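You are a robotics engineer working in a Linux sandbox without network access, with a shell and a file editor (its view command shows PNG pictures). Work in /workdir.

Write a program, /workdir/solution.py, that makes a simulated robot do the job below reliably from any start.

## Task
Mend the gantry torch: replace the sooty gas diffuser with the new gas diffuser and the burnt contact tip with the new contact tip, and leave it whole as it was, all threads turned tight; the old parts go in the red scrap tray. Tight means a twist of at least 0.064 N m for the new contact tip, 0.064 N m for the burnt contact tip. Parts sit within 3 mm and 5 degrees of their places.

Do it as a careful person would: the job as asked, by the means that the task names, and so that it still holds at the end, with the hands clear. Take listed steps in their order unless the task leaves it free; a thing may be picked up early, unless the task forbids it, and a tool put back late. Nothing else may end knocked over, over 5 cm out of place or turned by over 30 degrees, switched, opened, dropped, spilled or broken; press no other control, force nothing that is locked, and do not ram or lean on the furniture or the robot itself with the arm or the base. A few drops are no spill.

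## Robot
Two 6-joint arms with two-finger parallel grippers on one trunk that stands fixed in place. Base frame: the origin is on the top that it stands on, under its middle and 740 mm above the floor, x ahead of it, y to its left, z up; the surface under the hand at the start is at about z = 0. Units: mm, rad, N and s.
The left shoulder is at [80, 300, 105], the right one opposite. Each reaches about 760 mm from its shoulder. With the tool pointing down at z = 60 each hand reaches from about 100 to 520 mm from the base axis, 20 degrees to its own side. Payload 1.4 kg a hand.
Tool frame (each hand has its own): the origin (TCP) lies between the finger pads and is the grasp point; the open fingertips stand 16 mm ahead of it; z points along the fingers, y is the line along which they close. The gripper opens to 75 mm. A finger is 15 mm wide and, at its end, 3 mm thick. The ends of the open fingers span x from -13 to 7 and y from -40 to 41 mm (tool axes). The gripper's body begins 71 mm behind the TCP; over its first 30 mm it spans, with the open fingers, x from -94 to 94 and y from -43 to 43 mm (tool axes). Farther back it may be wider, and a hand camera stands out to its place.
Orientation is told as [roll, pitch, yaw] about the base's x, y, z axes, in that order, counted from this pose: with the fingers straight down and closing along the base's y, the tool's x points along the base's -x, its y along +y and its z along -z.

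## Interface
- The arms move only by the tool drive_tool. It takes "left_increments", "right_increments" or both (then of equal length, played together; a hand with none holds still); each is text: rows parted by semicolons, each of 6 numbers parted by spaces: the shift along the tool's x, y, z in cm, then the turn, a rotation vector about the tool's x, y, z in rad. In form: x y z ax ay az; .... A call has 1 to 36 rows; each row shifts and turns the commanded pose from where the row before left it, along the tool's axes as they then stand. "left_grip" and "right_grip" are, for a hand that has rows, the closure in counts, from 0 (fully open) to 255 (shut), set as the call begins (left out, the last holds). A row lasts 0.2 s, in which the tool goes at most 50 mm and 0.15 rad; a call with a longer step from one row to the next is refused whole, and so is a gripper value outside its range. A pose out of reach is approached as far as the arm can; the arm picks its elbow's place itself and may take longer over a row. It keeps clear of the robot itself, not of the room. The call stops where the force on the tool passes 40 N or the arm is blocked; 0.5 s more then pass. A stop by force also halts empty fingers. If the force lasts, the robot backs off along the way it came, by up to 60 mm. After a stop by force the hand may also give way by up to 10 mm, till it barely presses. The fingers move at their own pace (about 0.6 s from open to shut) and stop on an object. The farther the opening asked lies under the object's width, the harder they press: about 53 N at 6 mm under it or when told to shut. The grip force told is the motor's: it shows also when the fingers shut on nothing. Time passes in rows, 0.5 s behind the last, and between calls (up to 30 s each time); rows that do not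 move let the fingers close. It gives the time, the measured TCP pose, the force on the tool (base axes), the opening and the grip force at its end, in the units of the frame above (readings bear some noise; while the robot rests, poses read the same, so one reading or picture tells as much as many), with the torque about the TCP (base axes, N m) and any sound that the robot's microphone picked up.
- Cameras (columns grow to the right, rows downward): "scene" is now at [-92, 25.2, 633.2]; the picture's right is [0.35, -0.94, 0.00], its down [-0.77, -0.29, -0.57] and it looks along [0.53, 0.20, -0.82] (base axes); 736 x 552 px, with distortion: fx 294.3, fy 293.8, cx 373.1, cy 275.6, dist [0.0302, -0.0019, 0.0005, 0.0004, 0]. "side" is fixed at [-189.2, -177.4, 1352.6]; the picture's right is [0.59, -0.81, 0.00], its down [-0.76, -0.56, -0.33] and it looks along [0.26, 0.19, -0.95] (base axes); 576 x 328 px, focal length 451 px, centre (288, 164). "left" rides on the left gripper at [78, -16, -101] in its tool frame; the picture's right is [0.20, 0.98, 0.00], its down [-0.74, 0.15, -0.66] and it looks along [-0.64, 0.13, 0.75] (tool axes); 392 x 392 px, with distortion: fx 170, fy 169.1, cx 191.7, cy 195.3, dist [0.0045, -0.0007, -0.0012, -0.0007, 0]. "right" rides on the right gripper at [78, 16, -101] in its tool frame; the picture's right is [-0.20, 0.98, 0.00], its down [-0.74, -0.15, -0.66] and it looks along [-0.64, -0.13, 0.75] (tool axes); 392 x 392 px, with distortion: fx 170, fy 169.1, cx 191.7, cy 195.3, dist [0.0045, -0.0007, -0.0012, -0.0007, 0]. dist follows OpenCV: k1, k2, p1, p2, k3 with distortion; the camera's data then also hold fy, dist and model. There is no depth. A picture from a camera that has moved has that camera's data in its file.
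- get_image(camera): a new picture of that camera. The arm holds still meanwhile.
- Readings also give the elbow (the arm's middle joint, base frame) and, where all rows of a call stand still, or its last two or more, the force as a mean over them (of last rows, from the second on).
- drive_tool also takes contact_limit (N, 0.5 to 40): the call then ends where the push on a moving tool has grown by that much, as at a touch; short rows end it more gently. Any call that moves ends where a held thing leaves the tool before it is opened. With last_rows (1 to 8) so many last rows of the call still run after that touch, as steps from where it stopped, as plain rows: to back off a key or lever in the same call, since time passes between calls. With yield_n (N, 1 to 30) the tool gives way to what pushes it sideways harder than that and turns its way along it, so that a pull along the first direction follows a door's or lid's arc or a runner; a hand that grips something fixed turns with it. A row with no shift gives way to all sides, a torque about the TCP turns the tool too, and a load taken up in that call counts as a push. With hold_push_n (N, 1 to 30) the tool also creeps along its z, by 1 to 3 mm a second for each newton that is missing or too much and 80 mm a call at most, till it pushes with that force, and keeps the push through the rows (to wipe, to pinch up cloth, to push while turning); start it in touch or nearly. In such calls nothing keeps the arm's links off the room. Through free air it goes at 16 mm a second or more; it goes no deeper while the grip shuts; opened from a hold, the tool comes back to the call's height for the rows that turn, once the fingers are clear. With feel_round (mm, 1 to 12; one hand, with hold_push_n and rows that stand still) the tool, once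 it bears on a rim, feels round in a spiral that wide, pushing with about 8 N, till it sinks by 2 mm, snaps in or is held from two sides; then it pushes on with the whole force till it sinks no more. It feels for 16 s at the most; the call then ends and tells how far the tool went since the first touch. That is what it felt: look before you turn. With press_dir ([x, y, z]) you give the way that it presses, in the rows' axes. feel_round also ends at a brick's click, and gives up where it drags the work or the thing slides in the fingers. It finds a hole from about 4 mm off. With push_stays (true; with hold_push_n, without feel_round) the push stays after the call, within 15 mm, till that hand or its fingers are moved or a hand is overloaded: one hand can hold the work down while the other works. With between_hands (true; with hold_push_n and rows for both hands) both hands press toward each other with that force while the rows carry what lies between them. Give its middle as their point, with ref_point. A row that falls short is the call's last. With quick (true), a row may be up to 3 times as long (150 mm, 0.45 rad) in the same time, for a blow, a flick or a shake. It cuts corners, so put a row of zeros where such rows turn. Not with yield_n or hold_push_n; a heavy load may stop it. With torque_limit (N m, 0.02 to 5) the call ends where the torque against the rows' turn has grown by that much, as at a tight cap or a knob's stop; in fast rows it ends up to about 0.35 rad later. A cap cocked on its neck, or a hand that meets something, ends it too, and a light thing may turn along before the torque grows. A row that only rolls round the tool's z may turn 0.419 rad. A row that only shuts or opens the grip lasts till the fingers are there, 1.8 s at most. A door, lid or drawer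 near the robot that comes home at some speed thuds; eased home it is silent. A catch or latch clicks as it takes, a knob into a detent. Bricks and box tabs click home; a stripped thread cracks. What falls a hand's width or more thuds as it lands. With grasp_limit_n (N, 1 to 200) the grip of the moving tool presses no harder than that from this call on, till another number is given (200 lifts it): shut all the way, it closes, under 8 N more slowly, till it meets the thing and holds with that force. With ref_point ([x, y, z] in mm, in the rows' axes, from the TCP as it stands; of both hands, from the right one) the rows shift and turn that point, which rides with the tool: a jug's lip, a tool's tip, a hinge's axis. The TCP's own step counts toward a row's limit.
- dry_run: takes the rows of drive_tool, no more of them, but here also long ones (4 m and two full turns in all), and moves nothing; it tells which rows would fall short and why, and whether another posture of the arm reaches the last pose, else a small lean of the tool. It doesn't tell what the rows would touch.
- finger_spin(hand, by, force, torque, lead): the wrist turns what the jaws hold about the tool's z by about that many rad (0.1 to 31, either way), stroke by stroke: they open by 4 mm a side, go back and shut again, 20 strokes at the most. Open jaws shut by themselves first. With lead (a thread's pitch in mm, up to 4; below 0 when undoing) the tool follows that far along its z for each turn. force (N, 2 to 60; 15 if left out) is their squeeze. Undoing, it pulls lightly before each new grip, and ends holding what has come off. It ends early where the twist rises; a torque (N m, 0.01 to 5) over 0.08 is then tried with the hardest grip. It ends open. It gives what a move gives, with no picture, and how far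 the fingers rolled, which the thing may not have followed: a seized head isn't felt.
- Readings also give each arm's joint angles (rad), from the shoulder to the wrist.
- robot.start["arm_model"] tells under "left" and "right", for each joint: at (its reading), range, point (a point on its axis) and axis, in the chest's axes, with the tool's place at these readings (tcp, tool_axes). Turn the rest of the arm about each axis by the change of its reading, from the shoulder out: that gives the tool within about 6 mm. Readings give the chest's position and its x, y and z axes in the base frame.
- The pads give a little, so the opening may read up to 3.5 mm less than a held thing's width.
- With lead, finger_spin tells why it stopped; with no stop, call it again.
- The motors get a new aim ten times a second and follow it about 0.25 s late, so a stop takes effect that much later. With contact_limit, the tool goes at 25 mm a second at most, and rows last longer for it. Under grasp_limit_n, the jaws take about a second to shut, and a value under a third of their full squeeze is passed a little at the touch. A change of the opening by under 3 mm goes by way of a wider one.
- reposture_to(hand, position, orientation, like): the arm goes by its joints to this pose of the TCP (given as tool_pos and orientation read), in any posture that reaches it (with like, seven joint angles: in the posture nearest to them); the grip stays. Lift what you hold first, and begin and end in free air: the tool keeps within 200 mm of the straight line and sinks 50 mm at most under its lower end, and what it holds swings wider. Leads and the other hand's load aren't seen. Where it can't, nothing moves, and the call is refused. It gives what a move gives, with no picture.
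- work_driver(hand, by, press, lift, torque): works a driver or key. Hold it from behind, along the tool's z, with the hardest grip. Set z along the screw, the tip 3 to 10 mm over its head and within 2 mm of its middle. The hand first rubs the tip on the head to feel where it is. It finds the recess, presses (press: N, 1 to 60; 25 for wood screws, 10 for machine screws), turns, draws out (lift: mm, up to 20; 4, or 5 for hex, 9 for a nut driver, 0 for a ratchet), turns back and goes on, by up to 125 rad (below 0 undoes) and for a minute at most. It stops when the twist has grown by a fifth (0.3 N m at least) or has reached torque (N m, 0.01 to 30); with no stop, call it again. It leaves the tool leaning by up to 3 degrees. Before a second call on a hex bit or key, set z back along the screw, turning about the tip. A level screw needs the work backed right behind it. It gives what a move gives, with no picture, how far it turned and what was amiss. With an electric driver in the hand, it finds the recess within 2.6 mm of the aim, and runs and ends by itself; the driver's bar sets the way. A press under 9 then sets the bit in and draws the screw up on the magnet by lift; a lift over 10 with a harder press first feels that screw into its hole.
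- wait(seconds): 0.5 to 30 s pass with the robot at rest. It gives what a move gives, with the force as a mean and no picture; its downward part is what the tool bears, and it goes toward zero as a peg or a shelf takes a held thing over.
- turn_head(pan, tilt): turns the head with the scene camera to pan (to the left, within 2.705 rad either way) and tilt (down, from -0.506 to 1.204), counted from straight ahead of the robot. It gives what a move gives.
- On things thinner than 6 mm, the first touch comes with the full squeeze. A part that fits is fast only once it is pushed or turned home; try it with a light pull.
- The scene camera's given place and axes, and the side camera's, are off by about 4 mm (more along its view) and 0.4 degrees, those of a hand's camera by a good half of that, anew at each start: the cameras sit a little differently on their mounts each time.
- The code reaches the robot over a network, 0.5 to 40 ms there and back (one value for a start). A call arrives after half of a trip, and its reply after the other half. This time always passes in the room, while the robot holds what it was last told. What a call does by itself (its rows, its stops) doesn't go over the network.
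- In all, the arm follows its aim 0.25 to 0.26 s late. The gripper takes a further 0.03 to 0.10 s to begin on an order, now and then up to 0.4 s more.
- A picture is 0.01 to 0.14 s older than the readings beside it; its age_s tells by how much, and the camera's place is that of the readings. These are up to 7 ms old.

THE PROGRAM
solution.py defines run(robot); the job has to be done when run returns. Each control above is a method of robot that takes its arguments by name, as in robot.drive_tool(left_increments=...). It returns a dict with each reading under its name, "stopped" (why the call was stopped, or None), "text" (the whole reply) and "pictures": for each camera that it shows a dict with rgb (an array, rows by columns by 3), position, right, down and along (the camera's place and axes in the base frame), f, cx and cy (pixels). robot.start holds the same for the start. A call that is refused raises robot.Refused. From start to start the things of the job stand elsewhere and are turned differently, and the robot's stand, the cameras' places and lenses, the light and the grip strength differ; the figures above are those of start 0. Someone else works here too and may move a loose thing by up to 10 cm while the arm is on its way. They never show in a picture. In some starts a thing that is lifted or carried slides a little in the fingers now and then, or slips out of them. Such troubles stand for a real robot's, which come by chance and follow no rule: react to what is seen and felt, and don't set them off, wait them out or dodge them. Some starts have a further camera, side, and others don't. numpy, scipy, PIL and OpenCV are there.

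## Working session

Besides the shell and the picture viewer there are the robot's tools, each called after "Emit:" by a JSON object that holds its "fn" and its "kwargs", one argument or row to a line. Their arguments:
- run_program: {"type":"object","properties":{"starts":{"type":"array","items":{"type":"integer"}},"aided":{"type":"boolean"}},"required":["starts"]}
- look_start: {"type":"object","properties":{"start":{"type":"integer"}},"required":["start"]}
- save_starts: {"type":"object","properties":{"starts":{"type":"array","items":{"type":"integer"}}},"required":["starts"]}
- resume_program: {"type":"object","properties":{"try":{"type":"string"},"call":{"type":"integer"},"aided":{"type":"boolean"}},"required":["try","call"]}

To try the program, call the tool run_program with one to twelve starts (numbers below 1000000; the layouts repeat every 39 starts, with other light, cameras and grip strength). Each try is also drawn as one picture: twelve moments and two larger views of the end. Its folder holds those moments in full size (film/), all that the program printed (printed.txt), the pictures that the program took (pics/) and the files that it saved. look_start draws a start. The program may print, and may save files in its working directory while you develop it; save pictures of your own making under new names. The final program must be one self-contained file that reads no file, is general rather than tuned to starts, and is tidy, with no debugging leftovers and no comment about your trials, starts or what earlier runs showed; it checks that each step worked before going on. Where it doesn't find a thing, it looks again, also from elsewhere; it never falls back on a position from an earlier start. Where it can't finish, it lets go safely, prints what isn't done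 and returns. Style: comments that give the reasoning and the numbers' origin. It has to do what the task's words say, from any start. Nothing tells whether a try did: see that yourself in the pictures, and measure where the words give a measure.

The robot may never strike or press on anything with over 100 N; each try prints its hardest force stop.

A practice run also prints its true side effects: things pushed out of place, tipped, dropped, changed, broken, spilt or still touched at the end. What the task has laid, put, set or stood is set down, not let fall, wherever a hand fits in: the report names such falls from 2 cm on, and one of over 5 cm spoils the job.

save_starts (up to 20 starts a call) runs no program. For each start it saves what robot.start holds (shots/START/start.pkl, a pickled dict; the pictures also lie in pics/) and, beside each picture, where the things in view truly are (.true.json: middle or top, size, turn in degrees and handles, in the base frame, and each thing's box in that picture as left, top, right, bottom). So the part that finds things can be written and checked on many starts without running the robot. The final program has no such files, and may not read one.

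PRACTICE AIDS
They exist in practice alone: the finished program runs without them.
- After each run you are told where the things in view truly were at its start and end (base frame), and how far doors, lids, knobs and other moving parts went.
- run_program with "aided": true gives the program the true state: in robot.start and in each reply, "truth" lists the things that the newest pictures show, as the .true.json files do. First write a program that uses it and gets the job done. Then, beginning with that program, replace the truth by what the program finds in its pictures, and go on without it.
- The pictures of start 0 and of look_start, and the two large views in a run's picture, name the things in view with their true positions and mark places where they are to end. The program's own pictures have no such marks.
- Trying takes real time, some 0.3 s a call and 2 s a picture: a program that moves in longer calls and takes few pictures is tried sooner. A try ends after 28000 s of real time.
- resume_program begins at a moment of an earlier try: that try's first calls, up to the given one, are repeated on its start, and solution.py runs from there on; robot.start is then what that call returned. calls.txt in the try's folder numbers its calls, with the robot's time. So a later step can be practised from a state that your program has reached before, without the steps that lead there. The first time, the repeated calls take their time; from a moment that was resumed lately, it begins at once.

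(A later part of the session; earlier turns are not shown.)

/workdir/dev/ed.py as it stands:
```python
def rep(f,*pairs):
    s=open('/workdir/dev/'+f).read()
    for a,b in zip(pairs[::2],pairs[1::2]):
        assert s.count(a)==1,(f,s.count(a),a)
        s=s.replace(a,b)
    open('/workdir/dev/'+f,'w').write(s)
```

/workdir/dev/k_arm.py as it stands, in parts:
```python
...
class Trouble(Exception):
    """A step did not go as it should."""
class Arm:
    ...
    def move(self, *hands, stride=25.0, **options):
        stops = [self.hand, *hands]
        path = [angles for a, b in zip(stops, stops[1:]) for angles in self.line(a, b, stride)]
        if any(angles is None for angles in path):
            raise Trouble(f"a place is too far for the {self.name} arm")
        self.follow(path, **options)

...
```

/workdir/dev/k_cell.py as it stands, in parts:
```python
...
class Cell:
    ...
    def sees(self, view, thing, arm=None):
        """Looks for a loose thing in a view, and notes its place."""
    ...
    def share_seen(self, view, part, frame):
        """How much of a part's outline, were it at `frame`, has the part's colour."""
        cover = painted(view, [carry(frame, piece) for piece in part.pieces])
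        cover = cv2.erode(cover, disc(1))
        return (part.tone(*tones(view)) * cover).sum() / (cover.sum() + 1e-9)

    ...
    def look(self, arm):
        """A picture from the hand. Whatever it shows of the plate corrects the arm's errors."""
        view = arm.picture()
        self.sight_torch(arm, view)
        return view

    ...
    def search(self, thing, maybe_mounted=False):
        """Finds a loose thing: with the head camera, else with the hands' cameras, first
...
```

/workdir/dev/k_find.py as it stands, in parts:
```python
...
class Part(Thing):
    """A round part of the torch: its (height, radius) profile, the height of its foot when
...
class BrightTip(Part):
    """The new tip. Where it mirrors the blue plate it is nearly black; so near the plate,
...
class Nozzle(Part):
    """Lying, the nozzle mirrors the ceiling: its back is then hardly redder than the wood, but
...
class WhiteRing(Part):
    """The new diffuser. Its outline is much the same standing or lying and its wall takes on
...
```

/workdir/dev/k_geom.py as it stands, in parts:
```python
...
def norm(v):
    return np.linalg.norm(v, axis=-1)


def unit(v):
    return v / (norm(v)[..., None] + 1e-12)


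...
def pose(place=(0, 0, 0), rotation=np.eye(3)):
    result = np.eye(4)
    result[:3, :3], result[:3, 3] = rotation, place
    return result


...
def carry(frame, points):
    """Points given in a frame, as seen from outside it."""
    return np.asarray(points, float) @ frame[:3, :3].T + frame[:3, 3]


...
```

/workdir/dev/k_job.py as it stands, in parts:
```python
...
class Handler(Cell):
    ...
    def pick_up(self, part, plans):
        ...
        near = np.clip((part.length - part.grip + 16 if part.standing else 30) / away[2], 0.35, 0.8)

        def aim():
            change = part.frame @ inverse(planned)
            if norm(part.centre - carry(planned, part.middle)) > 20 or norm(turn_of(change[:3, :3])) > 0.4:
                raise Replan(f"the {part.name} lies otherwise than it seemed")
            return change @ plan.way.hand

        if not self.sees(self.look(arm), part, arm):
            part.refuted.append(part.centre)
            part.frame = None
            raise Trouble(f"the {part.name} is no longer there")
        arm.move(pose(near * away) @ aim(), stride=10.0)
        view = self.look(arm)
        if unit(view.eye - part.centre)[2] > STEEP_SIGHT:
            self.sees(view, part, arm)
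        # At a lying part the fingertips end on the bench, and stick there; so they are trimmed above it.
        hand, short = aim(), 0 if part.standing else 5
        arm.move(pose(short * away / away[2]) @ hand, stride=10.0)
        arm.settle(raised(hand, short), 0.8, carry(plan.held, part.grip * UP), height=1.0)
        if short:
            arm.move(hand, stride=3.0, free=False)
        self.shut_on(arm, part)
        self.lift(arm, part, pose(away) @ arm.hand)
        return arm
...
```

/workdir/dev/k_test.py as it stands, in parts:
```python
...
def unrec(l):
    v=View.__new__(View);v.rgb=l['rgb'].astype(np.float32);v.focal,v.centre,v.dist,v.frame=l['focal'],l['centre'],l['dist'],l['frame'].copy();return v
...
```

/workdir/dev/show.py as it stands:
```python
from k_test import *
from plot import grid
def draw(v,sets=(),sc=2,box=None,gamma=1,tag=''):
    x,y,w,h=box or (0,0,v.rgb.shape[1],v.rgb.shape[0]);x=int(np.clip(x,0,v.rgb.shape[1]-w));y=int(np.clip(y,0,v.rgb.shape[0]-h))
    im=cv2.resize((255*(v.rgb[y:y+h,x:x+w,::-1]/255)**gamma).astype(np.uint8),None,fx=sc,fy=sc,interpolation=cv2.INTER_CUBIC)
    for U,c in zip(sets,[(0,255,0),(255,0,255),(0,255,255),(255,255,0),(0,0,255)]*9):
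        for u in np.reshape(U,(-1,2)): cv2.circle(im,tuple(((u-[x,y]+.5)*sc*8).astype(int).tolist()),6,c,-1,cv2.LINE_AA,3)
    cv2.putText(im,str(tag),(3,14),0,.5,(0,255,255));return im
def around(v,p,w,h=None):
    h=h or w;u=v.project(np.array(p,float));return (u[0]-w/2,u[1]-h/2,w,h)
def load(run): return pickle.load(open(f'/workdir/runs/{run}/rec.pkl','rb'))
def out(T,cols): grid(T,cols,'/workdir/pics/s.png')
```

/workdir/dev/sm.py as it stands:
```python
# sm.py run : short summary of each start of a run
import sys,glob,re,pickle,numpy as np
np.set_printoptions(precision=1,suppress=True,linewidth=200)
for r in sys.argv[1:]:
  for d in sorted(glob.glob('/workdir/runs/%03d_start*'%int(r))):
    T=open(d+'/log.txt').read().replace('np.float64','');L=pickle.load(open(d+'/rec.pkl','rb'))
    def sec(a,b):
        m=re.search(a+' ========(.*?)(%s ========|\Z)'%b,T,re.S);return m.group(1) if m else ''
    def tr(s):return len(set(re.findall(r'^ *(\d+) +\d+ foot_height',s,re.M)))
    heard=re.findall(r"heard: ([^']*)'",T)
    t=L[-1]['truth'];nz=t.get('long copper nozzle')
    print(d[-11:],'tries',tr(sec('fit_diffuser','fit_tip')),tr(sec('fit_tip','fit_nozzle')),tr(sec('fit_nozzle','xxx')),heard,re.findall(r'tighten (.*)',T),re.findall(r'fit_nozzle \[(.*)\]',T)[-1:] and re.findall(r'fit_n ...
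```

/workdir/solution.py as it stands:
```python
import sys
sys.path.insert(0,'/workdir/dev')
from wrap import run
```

Emit:
{"fn": "run_program", "kwargs": {
  "starts": [81,82,83,84,85,86,87,88,89,90,91,92],
  "aided": true
}}

```text
start 81: the program ran to its end; ended at 1000 s after 452 calls; force stops 0; side effects: none; picture: runs/043_start81/film.png
truly, at the start (base frame, mm): new gas diffuser middle [437.0, -233.0, 10.0], turned -138.0 degrees; new contact tip middle [328.0, -123.0, 23.0], turned 144.0 degrees; long copper nozzle middle [280.0, -40.0, 103.0], turned -90.0 degrees; burnt contact tip middle [280.0, -40.0, 117.0], turned -90.0 degrees; scrap top [270.0, 260.0, 4.0], turned -90.0 degrees; red scrap tray middle [270.0, 260.0, 16.0], turned -90.0 degrees; leaflet middle [448.0, 128.0, 133.0], turned -86.0 degrees
truly, at the end (base frame, mm): new gas diffuser middle [280.0, -40.0, 89.0], turned -180.0 degrees; new contact tip middle [280.0, -40.0, 117.0], turned 127.0 degrees; long copper nozzle middle [280.0, -39.0, 103.0], turned -90.0 degrees; sooty gas diffuser middle [274.0, 290.0, 14.0], turned -91.0 degrees; burnt contact tip middle [269.0, 230.0, 27.0], turned 19.0 degrees; scrap top [272.0, 259.0, 4.0], turned -90.0 degrees; red scrap tray middle [272.0, 259.0, 16.0], turned -90.0 degrees; leaflet middle [448.0, 128.0, 133.0], turned -86.0 degrees
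The torch is mended.
calls 452 pics 47 time 999.2 cpu 56

start 82: the program ran to its end; ended at 1062 s after 477 calls; force stops 0; side effects: none; picture: runs/043_start82/film.png
truly, at the start (base frame, mm): new gas diffuser middle [200.0, -356.0, 10.0], turned -46.0 degrees; new contact tip middle [169.0, -131.0, 6.0], turned -56.0 degrees; long copper nozzle middle [280.0, -140.0, 103.0], turned -90.0 degrees; scrap top [270.0, 160.0, 4.0], turned -90.0 degrees; red scrap tray middle [270.0, 160.0, 16.0], turned -90.0 degrees; leaflet middle [464.0, -97.0, 133.0], turned -94.0 degrees
truly, at the end (base frame, mm): new gas diffuser middle [280.0, -140.0, 89.0], turned 59.0 degrees; new contact tip middle [280.0, -140.0, 117.0], turned -150.0 degrees; long copper nozzle middle [280.0, -140.0, 103.0], turned -91.0 degrees; sooty gas diffuser middle [271.0, 160.0, 14.0], turned -59.0 degrees; burnt contact tip middle [268.0, 130.0, 27.0], turned -1.0 degrees; scrap top [270.0, 160.0, 4.0], turned -90.0 degrees; red scrap tray middle [270.0, 160.0, 16.0], turned -90.0 degrees; leaflet middle [464.0, -97.0, 133.0], turned -94.0 degrees
The torch is mended.
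calls 477 pics 50 time 1060.8 cpu 72

start 83: the program ran to its end; ended at 1226 s after 581 calls; force stops 0; side effects: none; picture: runs/043_start83/film.png
truly, at the start (base frame, mm): new gas diffuser middle [109.0, -81.0, 10.0], turned 78.0 degrees; new contact tip middle [139.0, -212.0, 23.0], turned 144.0 degrees; long copper nozzle middle [180.0, -140.0, 103.0], turned -90.0 degrees; burnt contact tip middle [180.0, -140.0, 117.0], turned -90.0 degrees; scrap top [170.0, 160.0, 4.0], turned -90.0 degrees; leaflet middle [417.0, -142.0, 133.0], turned -88.0 degrees; red scrap tray middle [170.0, 160.0, 16.0], turned -90.0 degrees
truly, at the end (base frame, mm): new gas diffuser middle [180.0, -140.0, 89.0], turned 32.0 degrees; new contact tip middle [180.0, -140.0, 117.0], turned -156.0 degrees; long copper nozzle middle [181.0, -140.0, 103.0], turned -89.0 degrees; sooty gas diffuser middle [169.0, 190.0, 14.0], turned -16.0 degrees; burnt contact tip middle [169.0, 131.0, 27.0], turned -106.0 degrees; scrap top [170.0, 160.0, 4.0], turned -90.0 degrees; red scrap tray middle [170.0, 160.0, 16.0], turned -90.0 degrees; leaflet middle [417.0, -142.0, 133.0], turned -88.0 degrees
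The torch is mended.
calls 581 pics 51 time 1225.2 cpu 62

start 84: the program ran to its end; ended at 1187 s after 551 calls; force stops 0; side effects: none; picture: runs/043_start84/film.png
truly, at the start (base frame, mm): new gas diffuser middle [153.0, -72.0, 10.0], turned -24.0 degrees; new contact tip middle [283.0, -249.0, 23.0], turned -56.0 degrees; long copper nozzle middle [280.0, -140.0, 103.0], turned -90.0 degrees; scrap top [270.0, 160.0, 4.0], turned -90.0 degrees; red scrap tray middle [270.0, 160.0, 16.0], turned -90.0 degrees; leaflet middle [512.0, 4.0, 133.0], turned -105.0 degrees
truly, at the end (base frame, mm): new gas diffuser middle [280.0, -140.0, 89.0], turned -40.0 degrees; new contact tip middle [280.0, -140.0, 117.0], turned 30.0 degrees; long copper nozzle middle [281.0, -139.0, 103.0], turned -90.0 degrees; sooty gas diffuser middle [272.0, 165.0, 14.0], turned -45.0 degrees; burnt contact tip middle [272.0, 131.0, 27.0], turned -1.0 degrees; scrap top [270.0, 160.0, 4.0], turned -90.0 degrees; red scrap tray middle [270.0, 160.0, 16.0], turned -90.0 degrees
Trouble in the step 'screw the new contact tip in tight': the right arm stopped: stopped in row 9 (right hand): the held thing left the tool; the commanded pose is now the measured one
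The torch is mended.
calls 551 pics 53 time 1186.4 cpu 69

start 85: the program ran to its end; ended at 1076 s after 489 calls; force stops 0; side effects: none; picture: runs/043_start85/film.png
truly, at the start (base frame, mm): new gas diffuser middle [307.0, -144.0, 10.0], turned 17.0 degrees; new contact tip middle [205.0, -191.0, 23.0], turned -125.0 degrees; long copper nozzle middle [280.0, -40.0, 103.0], turned -90.0 degrees; scrap top [270.0, 260.0, 4.0], turned -90.0 degrees; red scrap tray middle [270.0, 260.0, 16.0], turned -90.0 degrees; leaflet middle [515.0, -33.0, 133.0], turned -89.0 degrees
truly, at the end (base frame, mm): new gas diffuser middle [280.0, -40.0, 89.0], turned 29.0 degrees; new contact tip middle [280.0, -40.0, 117.0], turned -87.0 degrees; long copper nozzle middle [281.0, -39.0, 103.0], turned -95.0 degrees; sooty gas diffuser middle [274.0, 290.0, 14.0], turned -37.0 degrees; burnt contact tip middle [272.0, 232.0, 27.0], turned 22.0 degrees; scrap top [274.0, 259.0, 4.0], turned -90.0 degrees; red scrap tray middle [274.0, 259.0, 16.0], turned -90.0 degrees
Trouble in the step 'take the nozzle off': the right arm stopped: stopped in row 12 (right hand): the held thing left the tool; the commanded pose is now the measured one
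The torch is mended.
calls 489 pics 50 time 1075.1 cpu 60

start 86: the program ran to its end; ended at 1038 s after 470 calls; force stops 0; side effects: none; picture: runs/043_start86/film.png
truly, at the start (base frame, mm): new gas diffuser middle [223.0, -197.0, 10.0], turned 116.0 degrees; new contact tip middle [354.0, -201.0, 6.0], turned 83.0 degrees; long copper nozzle middle [280.0, 10.0, 103.0], turned -90.0 degrees; burnt contact tip middle [280.0, 10.0, 117.0], turned -90.0 degrees; scrap top [270.0, 310.0, 4.0], turned -90.0 degrees; red scrap tray middle [270.0, 310.0, 16.0], turned -90.0 degrees; leaflet middle [497.0, 66.0, 133.0], turned -78.0 degrees
truly, at the end (base frame, mm): new gas diffuser middle [280.0, 10.0, 89.0], turned 159.0 degrees; new contact tip middle [280.0, 10.0, 117.0], turned 122.0 degrees; long copper nozzle middle [280.0, 10.0, 103.0], turned -91.0 degrees; sooty gas diffuser middle [270.0, 283.0, 14.0], turned -120.0 degrees; burnt contact tip middle [271.0, 312.0, 27.0], turned 30.0 degrees; scrap top [271.0, 310.0, 4.0], turned -90.0 degrees; red scrap tray middle [271.0, 310.0, 16.0], turned -90.0 degrees
The torch is mended.
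calls 470 pics 47 time 1035.9 cpu 57

start 87: the program ran to its end; ended at 1017 s after 459 calls; force stops 0; side effects: none; picture: runs/043_start87/film.png
truly, at the start (base frame, mm): new gas diffuser middle [112.0, -119.0, 10.0], turned -53.0 degrees; new contact tip middle [290.0, -189.0, 23.0], turned -83.0 degrees; long copper nozzle middle [280.0, -40.0, 103.0], turned -90.0 degrees; scrap top [270.0, 260.0, 4.0], turned -90.0 degrees; red scrap tray middle [270.0, 260.0, 16.0], turned -90.0 degrees; leaflet middle [512.0, 71.0, 133.0], turned -75.0 degrees
truly, at the end (base frame, mm): new gas diffuser middle [280.0, -40.0, 89.0], turned -38.0 degrees; new contact tip middle [280.0, -40.0, 117.0], turned -112.0 degrees; long copper nozzle middle [279.0, -41.0, 103.0], turned -91.0 degrees; sooty gas diffuser middle [271.0, 290.0, 14.0], turned -77.0 degrees; burnt contact tip middle [272.0, 232.0, 27.0], turned 9.0 degrees; scrap top [272.0, 260.0, 4.0], turned -90.0 degrees; red scrap tray middle [272.0, 260.0, 16.0], turned -90.0 degrees
The torch is mended.
calls 459 pics 47 time 1015.5 cpu 56

start 88: the program ran to its end; ended at 1141 s after 549 calls; force stops 0; side effects: none; picture: runs/043_start88/film.png
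truly, at the start (base frame, mm): new gas diffuser middle [346.0, 76.0, 10.0], turned 73.0 degrees; new contact tip middle [256.0, -132.0, 23.0], turned 15.0 degrees; long copper nozzle middle [280.0, -40.0, 103.0], turned -90.0 degrees; scrap top [270.0, 260.0, 4.0], turned -90.0 degrees; red scrap tray middle [270.0, 260.0, 16.0], turned -90.0 degrees; leaflet middle [520.0, 88.0, 133.0], turned -93.0 degrees
truly, at the end (base frame, mm): new gas diffuser middle [280.0, -40.0, 89.0], turned 61.0 degrees; new contact tip middle [280.0, -40.0, 117.0], turned 24.0 degrees; long copper nozzle middle [281.0, -39.0, 103.0], turned -90.0 degrees; sooty gas diffuser middle [269.0, 290.0, 14.0], turned -89.0 degrees; burnt contact tip middle [267.0, 231.0, 27.0], turned 0.0 degrees; scrap top [270.0, 260.0, 4.0], turned -90.0 degrees; red scrap tray middle [270.0, 260.0, 16.0], turned -90.0 degrees
The torch is mended.
calls 549 pics 50 time 1140.0 cpu 55

start 89: the program ran to its end; ended at 1034 s after 466 calls; force stops 0; side effects: none; picture: runs/043_start89/film.png
truly, at the start (base frame, mm): new gas diffuser middle [147.0, 128.0, 10.0], turned 130.0 degrees; new contact tip middle [188.0, 23.0, 31.0], turned 29.0 degrees; long copper nozzle middle [230.0, 60.0, 103.0], turned -90.0 degrees; scrap top [220.0, 360.0, 4.0], turned -90.0 degrees; red scrap tray middle [220.0, 360.0, 16.0], turned -90.0 degrees; leaflet middle [433.0, 59.0, 133.0], turned -79.0 degrees
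truly, at the end (base frame, mm): new gas diffuser middle [230.0, 60.0, 89.0], turned 115.0 degrees; new contact tip middle [230.0, 60.0, 117.0], turned 88.0 degrees; long copper nozzle middle [230.0, 59.0, 104.0], turned -90.0 degrees; sooty gas diffuser middle [220.0, 333.0, 14.0], turned 31.0 degrees; burnt contact tip middle [218.0, 392.0, 27.0], turned 77.0 degrees; scrap top [220.0, 360.0, 4.0], turned -90.0 degrees; red scrap tray middle [220.0, 360.0, 16.0], turned -90.0 degrees; leaflet middle [433.0, 59.0, 133.0], turned -79.0 degrees
The torch is mended.
calls 466 pics 51 time 1032.7 cpu 62

start 90: the program ran to its end; ended at 1146 s after 517 calls; force stops 0; side effects: none; picture: runs/043_start90/film.png
truly, at the start (base frame, mm): new gas diffuser middle [91.0, -148.0, 10.0], turned 175.0 degrees; new contact tip middle [176.0, -408.0, 23.0], turned 4.0 degrees; long copper nozzle middle [230.0, -140.0, 103.0], turned -90.0 degrees; scrap top [220.0, 160.0, 4.0], turned -90.0 degrees; leaflet middle [459.0, -160.0, 133.0], turned -85.0 degrees; red scrap tray middle [220.0, 160.0, 16.0], turned -90.0 degrees
truly, at the end (base frame, mm): new gas diffuser middle [230.0, -140.0, 89.0], turned 85.0 degrees; new contact tip middle [230.0, -140.0, 117.0], turned 155.0 degrees; long copper nozzle middle [230.0, -140.0, 103.0], turned -91.0 degrees; sooty gas diffuser middle [222.0, 191.0, 14.0], turned -90.0 degrees; burnt contact tip middle [224.0, 131.0, 27.0], turned -106.0 degrees; scrap top [220.0, 160.0, 4.0], turned -90.0 degrees; red scrap tray middle [220.0, 160.0, 16.0], turned -90.0 degrees; leaflet middle [459.0, -160.0, 133.0], turned -85.0 degrees
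The torch is mended.
calls 517 pics 59 time 1144.4 cpu 68

start 91: the program ran to its end; ended at 1100 s after 488 calls; force stops 0; side effects: none; picture: runs/043_start91/film.png
truly, at the start (base frame, mm): new gas diffuser middle [184.0, 42.0, 10.0], turned 38.0 degrees; new contact tip middle [304.0, -172.0, 23.0], turned -103.0 degrees; long copper nozzle middle [280.0, -40.0, 103.0], turned -90.0 degrees; scrap top [270.0, 260.0, 4.0], turned -90.0 degrees; red scrap tray middle [270.0, 260.0, 16.0], turned -90.0 degrees; leaflet middle [474.0, -77.0, 133.0], turned -87.0 degrees
truly, at the end (base frame, mm): long copper nozzle middle [280.0, -40.0, 103.0], turned -89.0 degrees; sooty gas diffuser middle [271.0, 289.0, 14.0], turned -75.0 degrees; burnt contact tip middle [268.0, 230.0, 27.0], turned 0.0 degrees; scrap top [270.0, 260.0, 4.0], turned -90.0 degrees; red scrap tray middle [270.0, 260.0, 16.0], turned -90.0 degrees; leaflet middle [474.0, -77.0, 133.0], turned -87.0 degrees
Trouble in the step 'fit the new gas diffuser': the new gas diffuser is not in the fingers
Trouble in the step 'put the nozzle back on': the nozzle is not home
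The torch is mended.
calls 488 pics 53 time 1099.5 cpu 69

start 92: the program ran to its end; ended at 1032 s after 474 calls; force stops 0; side effects: none; picture: runs/043_start92/film.png
truly, at the start (base frame, mm): new gas diffuser middle [251.0, -267.0, 10.0], turned -85.0 degrees; new contact tip middle [126.0, -146.0, 23.0], turned 2.0 degrees; long copper nozzle middle [280.0, -40.0, 103.0], turned -90.0 degrees; scrap top [270.0, 260.0, 4.0], turned -90.0 degrees; red scrap tray middle [270.0, 260.0, 16.0], turned -90.0 degrees; leaflet middle [494.0, -65.0, 133.0], turned -105.0 degrees
truly, at the end (base frame, mm): new gas diffuser middle [280.0, -40.0, 89.0], turned -25.0 degrees; long copper nozzle middle [281.0, -39.0, 103.0], turned -94.0 degrees; sooty gas diffuser middle [270.0, 293.0, 14.0], turned -75.0 degrees; burnt contact tip middle [270.0, 232.0, 27.0], turned -14.0 degrees; scrap top [270.0, 260.0, 4.0], turned -90.0 degrees; red scrap tray middle [270.0, 260.0, 16.0], turned -90.0 degrees; leaflet middle [494.0, -65.0, 133.0], turned -105.0 degrees
The torch is mended.
calls 474 pics 47 time 1030.8 cpu 58
```

```bash
cd /workdir/dev; python3 sm.py 43 | cut -c1-330; sed -n '/fit_diffuser =/,$p' ../runs/043_start91/log.txt | grep -v "swing_back\|sees scrap\|sees tip rack\|sees burnt\|sees sooty" | cut -c1-200
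```

```text
043_start81 tries 2 1 2 ['pop', 'snap'] ['[0.07, 0.03, 0.2] friction 0.03'] 1.5 (-90.0, 1) [] oor 0 dry 0 settle 1
043_start82 tries 3 1 2 ['pop', 'snap'] ['[0.05, 0.18] friction 0.03'] 0.5 (-91.0, 0) [] oor 0 dry 0 settle 0
043_start83 tries 2 1 2 ['pop', 'snap'] ['[0.21] friction 0.03'] 0.3 (-89.0, 1) [] oor 0 dry 1 settle 0
043_start84 tries 3 7 2 ['pop', 'snap'] ['[0.14, 0.09, 0.03, 0.02, 0.2] friction 0.03'] 1.5 (-90.0, 2) ['the right arm stopped: stopped in row 9 (right hand): the held thing left the tool; the commanded pose is now the measured one'] oor 0 dry 0 settle 4
043_start85 tries 2 1 2 ['pop', 'snap'] ['[(0.1), (0.17)] friction 0.04'] 1.3 (-95.0, 2) ['the right arm stopped: stopped in row 12 (right hand): the held thing left the tool; the commanded pose is now the measured one'] oor 0 dry 0 settle 3
043_start86 tries 4 1 3 ['pop', 'snap'] ['[0.04, 0.26] friction 0.03'] 0.8 (-91.0, 1) [] oor 0 dry 0 settle 2
043_start87 tries 2 1 2 ['pop', 'snap'] ['[0.08, 0.03, 0.14, 0.12, 0.05, 0.03, 0.2] friction 0.03'] -0.3 (-91.0, 2) [] oor 0 dry 0 settle 2
043_start88 tries 2 1 2 ['pop', 'snap'] ['[-0.01, 0.25] friction 0.03'] 0.6 (-90.0, 2) [] oor 0 dry 0 settle 1
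043_start89 tries 2 1 2 ['pop', 'snap'] ['[0.03, -0.03, 0.18] friction 0.03'] 1.4 (-90.0, 2) [] oor 0 dry 0 settle 3
043_start90 tries 2 1 2 ['pop', 'snap'] ['[0.14, 0.11, 0.04, 0.02, 0.21] friction 0.03'] -0.4 (-91.0, 0) [] oor 0 dry 0 settle 4
043_start91 tries 2 1 2 ['pop', 'snap'] ['[0.0, 0.15, 0.22] friction 0.03'] -0.2 (-89.0, 1) ['the new gas diffuser is not in the fingers', 'the nozzle is not home'] oor 0 dry 0 settle 0
043_start92 tries 3 1 3 ['pop', 'snap'] ['[0.1, 0.24] friction 0.03'] 0.8 (-94.0, 2) [] oor 0 dry 0 settle 3
 198  464 fit_diffuser ========
 201  468 sees new contact tip [  25.8 -132.4   22.5] up fit0.98 err [ 1.8 -0.4 -0.5]
 201  468 sees new gas diffuser [-94.7  81.3  10. ] up fit1.03 err [ 1.3 -0.7  0. ]
 201  468 sees nozzle [-128.9  -67.6   38. ] up fit0.99 err [ 1.1 -0.6  0. ]
 201  468 survey #22
 205  483 approach new gas diffuser cost11 op38 arc0 r [-99.4  80.2  99.8] h59 l0.30 o38.2
 206  483 sight_torch #23 True r [-100.4   80.    99.5] h59 l0.29 o38.2 sd0.3
 206  483 sees new gas diffuser [-95.7  81.6  10. ] up fit1.03 err [ 0.3 -0.4  0. ]
 208  486 sight_torch #24 True r [-97.8  80.8  48. ] h60 l0.28 o38.2 sd0.3
 208  486 sees new gas diffuser NO (true [-84. 156.  10.])
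 211  493 TROUBLE the new gas diffuser is not in the fingers
 211  493 recover ========
 217  510 fit_diffuser ========
 218  510 sees new contact tip [  25.6 -132.3   22.5] up fit0.99 err [ 1.6 -0.3 -0.5]
 218  510 sees new gas diffuser [-83.9 155.9  10. ] up fit0.95 err [ 0.1 -0.1  0. ]
 218  510 sees nozzle [-129.6  -67.2   38. ] up fit1.00 err [ 0.4 -0.2  0. ]
 218  510 survey #25
 221  523 approach new gas diffuser cost11 op38 arc0 r [-86.  153.   96.6] h75 l0.29 o38.1
 222  523 sight_torch #26 True r [-86.7 152.9  96.6] h75 l0.29 o38.1 sd0.4
 222  523 sees new gas diffuser [-84.2 156.   10. ] up fit1.03 err [-0.2 -0.   0. ]
 224  526 sight_torch #27 True r [-86.8 152.4  47.7] h75 l0.28 o38.1 sd0.3
 224  526 sees new gas diffuser [-84.2 156.2  10. ] up fit1.03 err [-0.2  0.2  0. ]
 227  534 shut_on r [-85.1 153.   21.4] h75 l0.28 o19.0 F[-0.5 -3.  -0.2]
 228  536 lift r [-81.9 151.7  88.4] h74 l0.26 o19.0
 231  540 sight_torch #28 True r [ -0.5  -2.7 147.4] h45 l0.27 o19.0 sd0.2 load err [-0.2 -0.4 -0.1]
 231  540 measure_load [-0.  -0.1  0.5 -0.   0.  -0. ] 18 -> err [-0.2 -0.5  0.5]
 231  540 bring r [ -0.5  -2.7 147.4] h45 l0.27 o19.0 goal [ 0.  0. 79.]
 233  542 sight_torch #29 True r [ -1.   -3.2 124.9] h44 l0.27 o19.0 sd0.2 load err [ 0.3 -0.  -0. ]
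 239  552 foot_height [ 0.  -0.6 93.4] F[1.5 1.1 0.6]
 239  552 foot_height [ 0.  -0.6 93.4] F[1.5 1.1 0.6]
 240  555 foot_height [-0.4  0.  79.2] F[0.9 1.4 3.7]
 240  555 let_go r [ -2.8  -2.1 100.1] h44 l0.28 o19.0 foot [-0.4  0.  79.2] F[0.9 1.4 3.7]
 244  560 sight_torch #30 True r [ -0.6  -1.2 155.2] h44 l0.28 o33.0 sd0.2
 244  560 check_on_torch 0.73
 244  560 fit_tip ========
 247  566 sees new contact tip [  25.7 -132.5   22.5] up fit0.99 err [ 1.7 -0.5 -0.5]
 247  566 sees nozzle [-129.1  -67.5   38. ] up fit0.99 err [ 0.9 -0.5  0. ]
 247  566 survey #31
 250  576 approach new contact tip cost8 op29 arc0 r [  21.4 -130.9   99.3] h30 l0.27 o28.8
 251  576 sight_torch #32 True r [  20.4 -130.4   99.5] h30 l0.27 o28.8 sd0.3
 251  576 sees new contact tip [  25.7 -132.    22.5] up fit0.97 err [ 1.7 -0.  -0.5]
 253  578 sight_torch #33 True r [  22.4 -132.8   66.3] h30 l0.27 o28.8 sd0.3
 253  578 sees new contact tip [  26.1 -131.5   22.5] up fit0.95 err [ 2.1  0.5 -0.5]
 256  585 shut_on r [  23.1 -133.1   27.7] h29 l0.28 o11.4 F[-0.7 -0.8  0.4]
 257  588 lift r [  23.7 -133.1  104.5] h29 l0.29 o11.4
 260  591 sight_torch #34 True r [ -3.5  -1.3 170.1] h45 l0.28 o11.4 sd0.2 load err [ 0.9  1.2 -0.1]
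 260  591 measure_load [ 0.  -0.   0.3  0.1 -0.  -0. ] 19 -> err [0.9 1.1 0.2]
 260  591 bring r [ -3.5  -1.3 170.1] h45 l0.28 o11.4 goal [ 0.  0. 94.]
 262  594 sight_torch #35 True r [ -3.   -2.9 132.2] h45 l0.27 o11.4 sd0.2 load err [1.4 1.4 0.2]
 266  602 foot_height [ 0.7  1.3 98.3] F[0.6 2.2 1.1]
 269  608 holds_fast True rose 0.3 r [ -1.6  -1.  125.4] h0 l0.28 o11.1
 269  608 let_go r [ -1.6  -1.  125.4] h0 l0.28 o11.1 foot [ 1.8 -1.  97.9] F[-3.  -3.6 -9.6]
 278  632 approach new contact tip cost2 op28 arc9 l [  2.9  -0.6 173.3] h0 l0.28 o28.3
 279  632 sight_torch #36 True l [  3.2   0.1 174.3] h0 l0.28 o28.3 sd0.2
 294  662 shut_on l [ -2.7  -0.1 124.1] h0 l0.28 o11.2 F[-0.7  0.7 -0.4]
 304  686 shut_on l [ -3.1  -0.2 125.9] h2 l0.28 o11.0 F[-1.4  1.3  0.1]
 314  709 shut_on l [ -2.2  -0.3 125.6] h0 l0.27 o10.8 F[-0.3  0.6 -0.7]
 318  720 sight_torch #37 True l [ -4.3  -0.9 125. ] h0 l0.28 o28.0 sd0.2
 321  726 shut_on l [ -3.1  -0.5 124.9] h0 l0.27 o10.8 F[-0.1  1.3  0.4]
 327  743 shut_on l [ -2.7   0.  124.8] h0 l0.28 o10.8 F[ 0.  -1.9  0.2]
 332  758 shut_on l [ -4.   -0.9 122.5] h0 l0.28 o10.6 F[ 1.9 -2.   2. ]
 338  775 shut_on l [ -3.2  -0.5 122.8] h1 l0.29 o10.9 F[-1.2  1.  -0.4]
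 342  786 sight_torch #38 True l [ -2.9  -1.8 123.8] h0 l0.28 o27.9 sd0.2
 345  792 shut_on l [ -3.2  -0.5 123.9] h0 l0.29 o10.9 F[ 0.9 -0.4 -0.1]
 350  808 shut_on l [ -3.4  -0.7 122.9] h0 l0.28 o10.8 F[-0.7  1.3  0.2]
 355  823 shut_on l [ -3.3  -1.3 122.1] h0 l0.28 o10.6 F[-0.1  0.1 -1.2]
 367  848 shut_on l [ -2.9  -0.4 121.7] h0 l0.28 o10.7 F[ 1.  -3.5  1.1]
 378  868 sight_torch #39 True l [ -2.5  -0.4 122.2] h0 l0.28 o27.5 sd0.2
 382  876 shut_on l [ -3.   -0.6 121.1] h0 l0.28 o10.9 F[-1.1  1.4  0.1]
 394  902 shut_on l [ -3.   -0.5 121. ] h0 l0.28 o12.0 F[ 0.5 -1.1 -0.1]
 401  916 shut_on l [ -3.3  -0.8 121.2] h0 l0.28 o11.9 F[ 1.1 -2.4  1.2]
 406  925 tighten [0.0, 0.15, 0.22] friction 0.03
 407  925 sight_torch #40 True l [ -0.9   1.1 166.5] h-43 l0.30 o28.0 sd0.2
 407  925 check_on_torch 0.97
 407  925 fit_nozzle ========
 411  935 sees nozzle [-128.8  -67.6   38. ] up fit1.00 err [ 1.2 -0.6  0. ]
 411  935 survey #41
 414  948 approach nozzle cost6 op45 arc0 r [-131.3  -72.   137.4] h44 l0.43 o46.3
 415  948 sight_torch #42 True r [-131.5  -71.9  137.4] h44 l0.43 o46.3 sd0.4
 415  948 sees nozzle [-130.7  -66.5   38. ] up fit1.01 err [-0.7  0.5  0. ]
 417  950 sight_torch #43 True r [-133.3  -70.3   96.5] h44 l0.41 o46.3 sd0.4
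 417  950 sees nozzle [-131.1  -66.6   38. ] up fit1.02 err [-1.1  0.4 -0. ]
 421  959 shut_on r [-134.5  -69.8   58.3] h44 l0.41 o26.9 F[ 0.1  0.7 -0.1]
 422  962 lift r [-134.9  -71.4  129.5] h44 l0.40 o26.9
 425  967 sight_torch #44 True r [ -2.7  -8.2 221.8] h44 l0.41 o26.9 sd0.2 load err [-1.2 -0.2  0.5]
 425  967 measure_load [ 0.2 -0.1  1.   0.  -0.   0. ] 82 -> err [-1.  -0.2  1.5]
 425  967 bring r [ -2.7  -8.2 221.8] h44 l0.41 o26.9 goal [ 0.  0. 65.]
 427  970 sight_torch #45 True r [ -5.7  -2.  193.4] h45 l0.39 o26.9 sd0.2 load err [-0.6 -0.1  1. ]
 440  991 foot_height [-0.3 -0.6 91. ] F[-0.2 -0.4 -1.5]
 440  991 foot_height [-0.3 -0.6 91. ] F[-0.2 -0.4 -1.5]
 441  994 foot_height [-0.5 -0.5 74.4] F[0.4 1.9 0.5]
 441  994 let_go r [ -3.8  -3.8 131.7] h45 l0.41 o26.9 foot [-0.5 -0.5 74.4] F[0.4 1.9 0.5]
 449 1016 approach nozzle cost11 op45 arc0 l [ -3.6  -0.6 230.8] h-59 l0.43 o45.9
 450 1016 sight_torch #46 True l [ -3.4  -0.3 230.7] h-59 l0.43 o45.9 sd0.4
 453 1023 shut_on l [ -2.2   3.8 133.1] h-60 l0.42 o27.3 F[ 1.2 -1.   0.3]
 461 1046 let_go l [ -1.3   1.6 127. ] h-60 l0.51 o27.3 foot  F[-3.8  3.1 14.8]
 465 1051 sight_torch #47 True l [ -1.2   2.4 179.7] h-60 l0.50 o40.3 sd0.3
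 465 1051 TROUBLE the nozzle is not home
 465 1051 recover ========
 468 1060 fit_nozzle ========
 469 1060 survey #48
 472 1071 approach nozzle cost12 op45 arc0 r [ -1.4  -1.8 229.2] h44 l0.44 o45.9
 473 1071 sight_torch #49 True r [ -1.9  -1.4 229. ] h45 l0.43 o45.9 sd0.3
 477 1080 shut_on r [ -2.7  -2.7 129.2] h45 l0.43 o26.7 F[0.6 0.2 0.6]
 479 1085    !! drive_tool ['heard: snap'] None
 480 1087 let_go r [ -2.2  -2.2 125.2] h44 l0.45 o26.7 foot  F[-1.8 -0.5  8.6]
 484 1093 sight_torch #50 True r [ -0.5  -2.1 180.6] h45 l0.46 o40.8 sd0.2
 484 1093 fit_nozzle [-0.2  0.  -0.2  0.   0.3  0. ] 115
 484 1093 scrap ======== burnt contact tip
 487 1100 survey #51
 487 1100 scrap ======== sooty gas diffuser
 488 1100 survey #52
 488 1100 rest_lead right [ -1.5 -14.9 -10.9  -8.6  -6.1  -4.3] [6.5 7.4 0.6 3.3 1.5 1.7]
 488 1100 rest_lead left [ -0.6 -26.8 -12.8 -11.8  -8.1 -22.1] [28.8  5.1 23.2  4.   0.8  0.8]/workdir/dev/sm.py:8: SyntaxWarning: invalid escape sequence '\Z'
  m=re.search(a+' ========(.*?)(%s ========|\Z)'%b,T,re.S);return m.group(1) if m else ''
```

```bash
cd /workdir/dev; cat t10.py | head -40; cat > t23.py <<'E'
# share of the part's colour at its believed place in the near look of pick_up
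from k_steps import *
from show import load,unrec
import glob,re,sys
class R: pass
parts={'nozzle':Nozzle("nozzle", copper, NOZZLE, 65, 52, 27.5, 10),'burnt contact tip':Part("b", soot, TIP, 94, 20, 11, 4),'new contact tip':BrightTip("n", copper, TIP, 94, 20, 11, 4),
'sooty gas diffuser':Part("s", soot, DIFFUSER, 79, 13, 20, 0),'new gas diffuser':WhiteRing("n", grey, DIFFUSER, 79, 13, 20, 0)}
S={}
for d in sorted(glob.glob('/workdir/runs/0[34]*_start*')):
    try:T=open(d+'/log.txt').read().split('\n');L=load(d.split('/')[-1])
    except Exception:continue
    for i,l in enumerate(T):
        m=re.search(r'approach (.*) cost',l)
        if not m:continue
        n=m.group(1);k=[j for j in range(i+1,min(i+6,len(T))) if 'sight_torch' in T[j]]
        if len(k)<2 or 'sees '+n not in T[k[0]+1] or 'NO' in T[k[0]+1]:continue
        r=L[int(re.search(r'#(\d+)',T[k[1]]).group(1))]
        f=r['things'][n]
        if f is None:continue
        v=unrec(r);s=Cell.share_seen(None,v,parts[n],f)
        t=r['truth'].get({'nozzle':'long copper nozzle'}.get(n,n))
        e=norm(t[0]-carry(f,parts[n].middle)) if t and t[0] is not None else -1
        nxt=T[k[1]+1]
        S.setdefault(n,[]).append(s)
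        if s<0.5 or 'NO' in nxt or e>10:print(d[-12:],n,'share %.2f off %.0f'%(s,e),T[k[1]].split('#')[1][:3],nxt[10:70])
for n,s in S.items():print(n,len(s),np.percentile(s,[0,5,50]).round(2))
E
OMP_NUM_THREADS=1 python3 t23.py
```

```text
# offline finder on recorded views: t10.py thing run_start ...
from k_steps import *
from t7 import make
from show import *
import sys
def runs(n):
    n,s=n.split('_');return f'{int(n):03d}_start{s}'
OPT=[a for a in sys.argv if a[0]=='-'];sys.argv=[a for a in sys.argv if a[0]!='-']
class Fake:
    pass
def replay(run,name,show=(),fresh=False):
    s=int(run.split('_')[1])%39;L=load(runs(run));j=make(s);th=[t for t in j.things if name in t.name][0];th.frame=None;T=[];good=[]
    real=j.arms;key={'nozzle':'long copper nozzle'}.get(th.name,th.name)
    for i,l in enumerate(L):
        v=unrec(l)
        if l['load']==th.name:
            th.frame=None;continue
        for t in j.things:
            if t is not th:t.frame=l['things'][t.name];t.mounted=t.frame is not None and t.frame[2,3]>50
        f=l['things'][th.name]
        if f is not None and f[2,3]>50:continue
        arm=None
        if l['tag']=='survey':j.leaflet=find_leaflet(v,j.on_bench) or j.leaflet;j.arms=real
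        else:
            if i<2 or (i<5 and l['h']=='left'):continue
            arm=Fake();arm.name=l['h'];arm.hand=l['hand'];arm.opening=l['opening'];arm.held=l['held']
            arm.load=l['load'] and [t for t in j.things if t.name==l['load']][0];j.arms=[a for a in real if a.name!=arm.name]
        tr=l['truth'].get(key)
        if '-f' in OPT:th.frame=None
        r=j.sees(v,th,arm);near=tr is not None and arm and norm(tr[0]-v.eye)<330 and v.inside(v.project(tr[0]),10)
        if r or near or (not arm and i<12):
            m='%s #%d %s '%(run,i,l['h'] or 'head')
            if r:
                vt=th.votes;k=vt.argmax();opp=vt[1+(k-1+18)%36] if k else vt[1:].max()
                m+='%s fit%.2f err%s votes %.2f/%.2f/up%.2f'%('up' if th.standing else 'lying%d'%np.degrees(np.arctan2(th.frame[1,2],th.frame[0,2])),th.fit,tr and (th.centre-tr[0]).round(1),vt[k],opp,vt[0])
            else:m+='NO'
            if not r or tr is None or norm(th.centre-tr[0])>3 or '-v' in OPT:print(m)
            else:good.append(th.fit)
        if i in show:
            sh=j.shown(v,arm,th);p=tr[0] if tr else th.centre;w=90 if arm else 45
/037_start42 new gas diffuser share 0.97 off 2 24  sees new gas diffuser NO (true [ 157. -193.   10.])
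/037_start42 new gas diffuser share 0.94 off 2 27  sees new gas diffuser NO (true [ 157. -193.   10.])
/037_start42 new gas diffuser share 0.96 off 3 32  sees new gas diffuser NO (true [ 157. -193.   10.])
/037_start62 new gas diffuser share 0.00 off 96 24  sees new gas diffuser [-75.7 -13.3  10. ] up fit0.95 err [ 0
/038_start45 burnt contact tip share 0.99 off 1 18  sees burnt contact tip NO (true [101. 148.   6.])
/038_start48 new gas diffuser share 0.62 off 1 24  sees new gas diffuser NO (true [-168.  -79.   10.])
/038_start54 new gas diffuser share 0.00 off 66 24  sees new gas diffuser [-109.   -61.8   10. ] up fit0.95 err 
/040_start47 new gas diffuser share 0.00 off 97 23  sees new gas diffuser [-123.1 -280.3   10. ] up fit0.95 err 
/040_start50 new gas diffuser share 0.00 off 69 24  sees new gas diffuser NO (true [-105.  135.   10.])
/040_start50 nozzle share 0.18 off 6 49  sees nozzle NO (true [ 23. -56.  18.])
/040_start50 nozzle share 0.43 off 5 52  sees nozzle [ 23.6 -55.7  13.8] lying-90 fit0.90 err [ 0.6  
/040_start50 nozzle share 0.18 off 5 72  sees nozzle NO (true [ 23. -56.  18.])
/043_start91 new gas diffuser share 0.00 off 75 24  sees new gas diffuser NO (true [-84. 156.  10.])
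nozzle 79 [0.18 0.54 0.96]
sooty gas diffuser 4 [0.91 0.91 0.95]
new gas diffuser 80 [0.   0.   0.98]
new contact tip 81 [0.55 0.92 0.99]
burnt contact tip 1 [0.99 0.99 0.99]
```

```bash
cd /workdir/dev; cat > e.py <<'E'
import ed
ed.rep('k_job.py','''        if not self.sees(self.look(arm), part, arm):
            part.refuted.append(part.centre)
            part.frame = None
            raise Trouble(f"the {part.name} is no longer there")
        arm.move(pose(near * away) @ aim(), stride=10.0)
        view = self.look(arm)
        if unit(view.eye - part.centre)[2] > STEEP_SIGHT:
            self.sees(view, part, arm)
''','''        def insist(there):
            if not there:
                part.refuted.append(part.centre)
                part.frame = None
                raise Trouble(f"the {part.name} is no longer there")

        insist(self.sees(self.look(arm), part, arm))
        arm.move(pose(near * away) @ aim(), stride=10.0)
        view = self.look(arm)
        if unit(view.eye - part.centre)[2] > STEEP_SIGHT:
            self.sees(view, part, arm)
        insist(self.share_seen(view, part, part.frame) > 0.1)  # the fingers may hide most of it
''')
E
python3 e.py; grep -n "insist" k_job.py; grep -n "# dev" k_*.py | cut -c1-170; cat build.py; cat ed.py
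```

```text
155:        def insist(there):
161:        insist(self.sees(self.look(arm), part, arm))
166:        insist(self.share_seen(view, part, part.frame) > 0.1)  # the fingers may hide most of it
k_find.py:149:            self.fit = best[0]  # dev
k_job.py:137:        self.fitted = step_of(inverse(before) @ frame), agreeing  # dev
k_steps.py:44:        self.rose = arm.hand[2, 3] - before[2, 3]  # dev
k_steps.py:86:        self.friction = friction  # dev
k_steps.py:94:            self.twists = []  # dev
k_steps.py:101:                    self.twists.append(round(twist, 2))  # dev
k_steps.py:218:        self.share = share  # dev
k_steps.py:270:        self.share = share  # dev
k_steps.py:299:        self.fitted = step_of(inverse(part.home) @ frame), agreeing  # dev
import re
parts=[]
for m in 'geom vis arm room find cell job steps'.split():
    s=open(f'/workdir/dev/k_{m}.py').read()
    s=''.join(l for l in s.splitlines(True) if not l.startswith('from k_') and not l.rstrip().endswith('# dev'))
    parts.append(s.strip('\n')+'\n')
s=open('/workdir/dev/head.txt').read()+'\n\n'.join(parts)+'\n\ndef run(robot):\n    Job(robot).run()\n'
compile(s,'s','exec');open('/workdir/solution.py','w').write(s);print(len(s.splitlines()),'lines; longest',max(map(len,s.splitlines())))
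def rep(f,*pairs):
    s=open('/workdir/dev/'+f).read()
    for a,b in zip(pairs[::2],pairs[1::2]):
        assert s.count(a)==1,(f,s.count(a),a)
        s=s.replace(a,b)
    open('/workdir/dev/'+f,'w').write(s)
```

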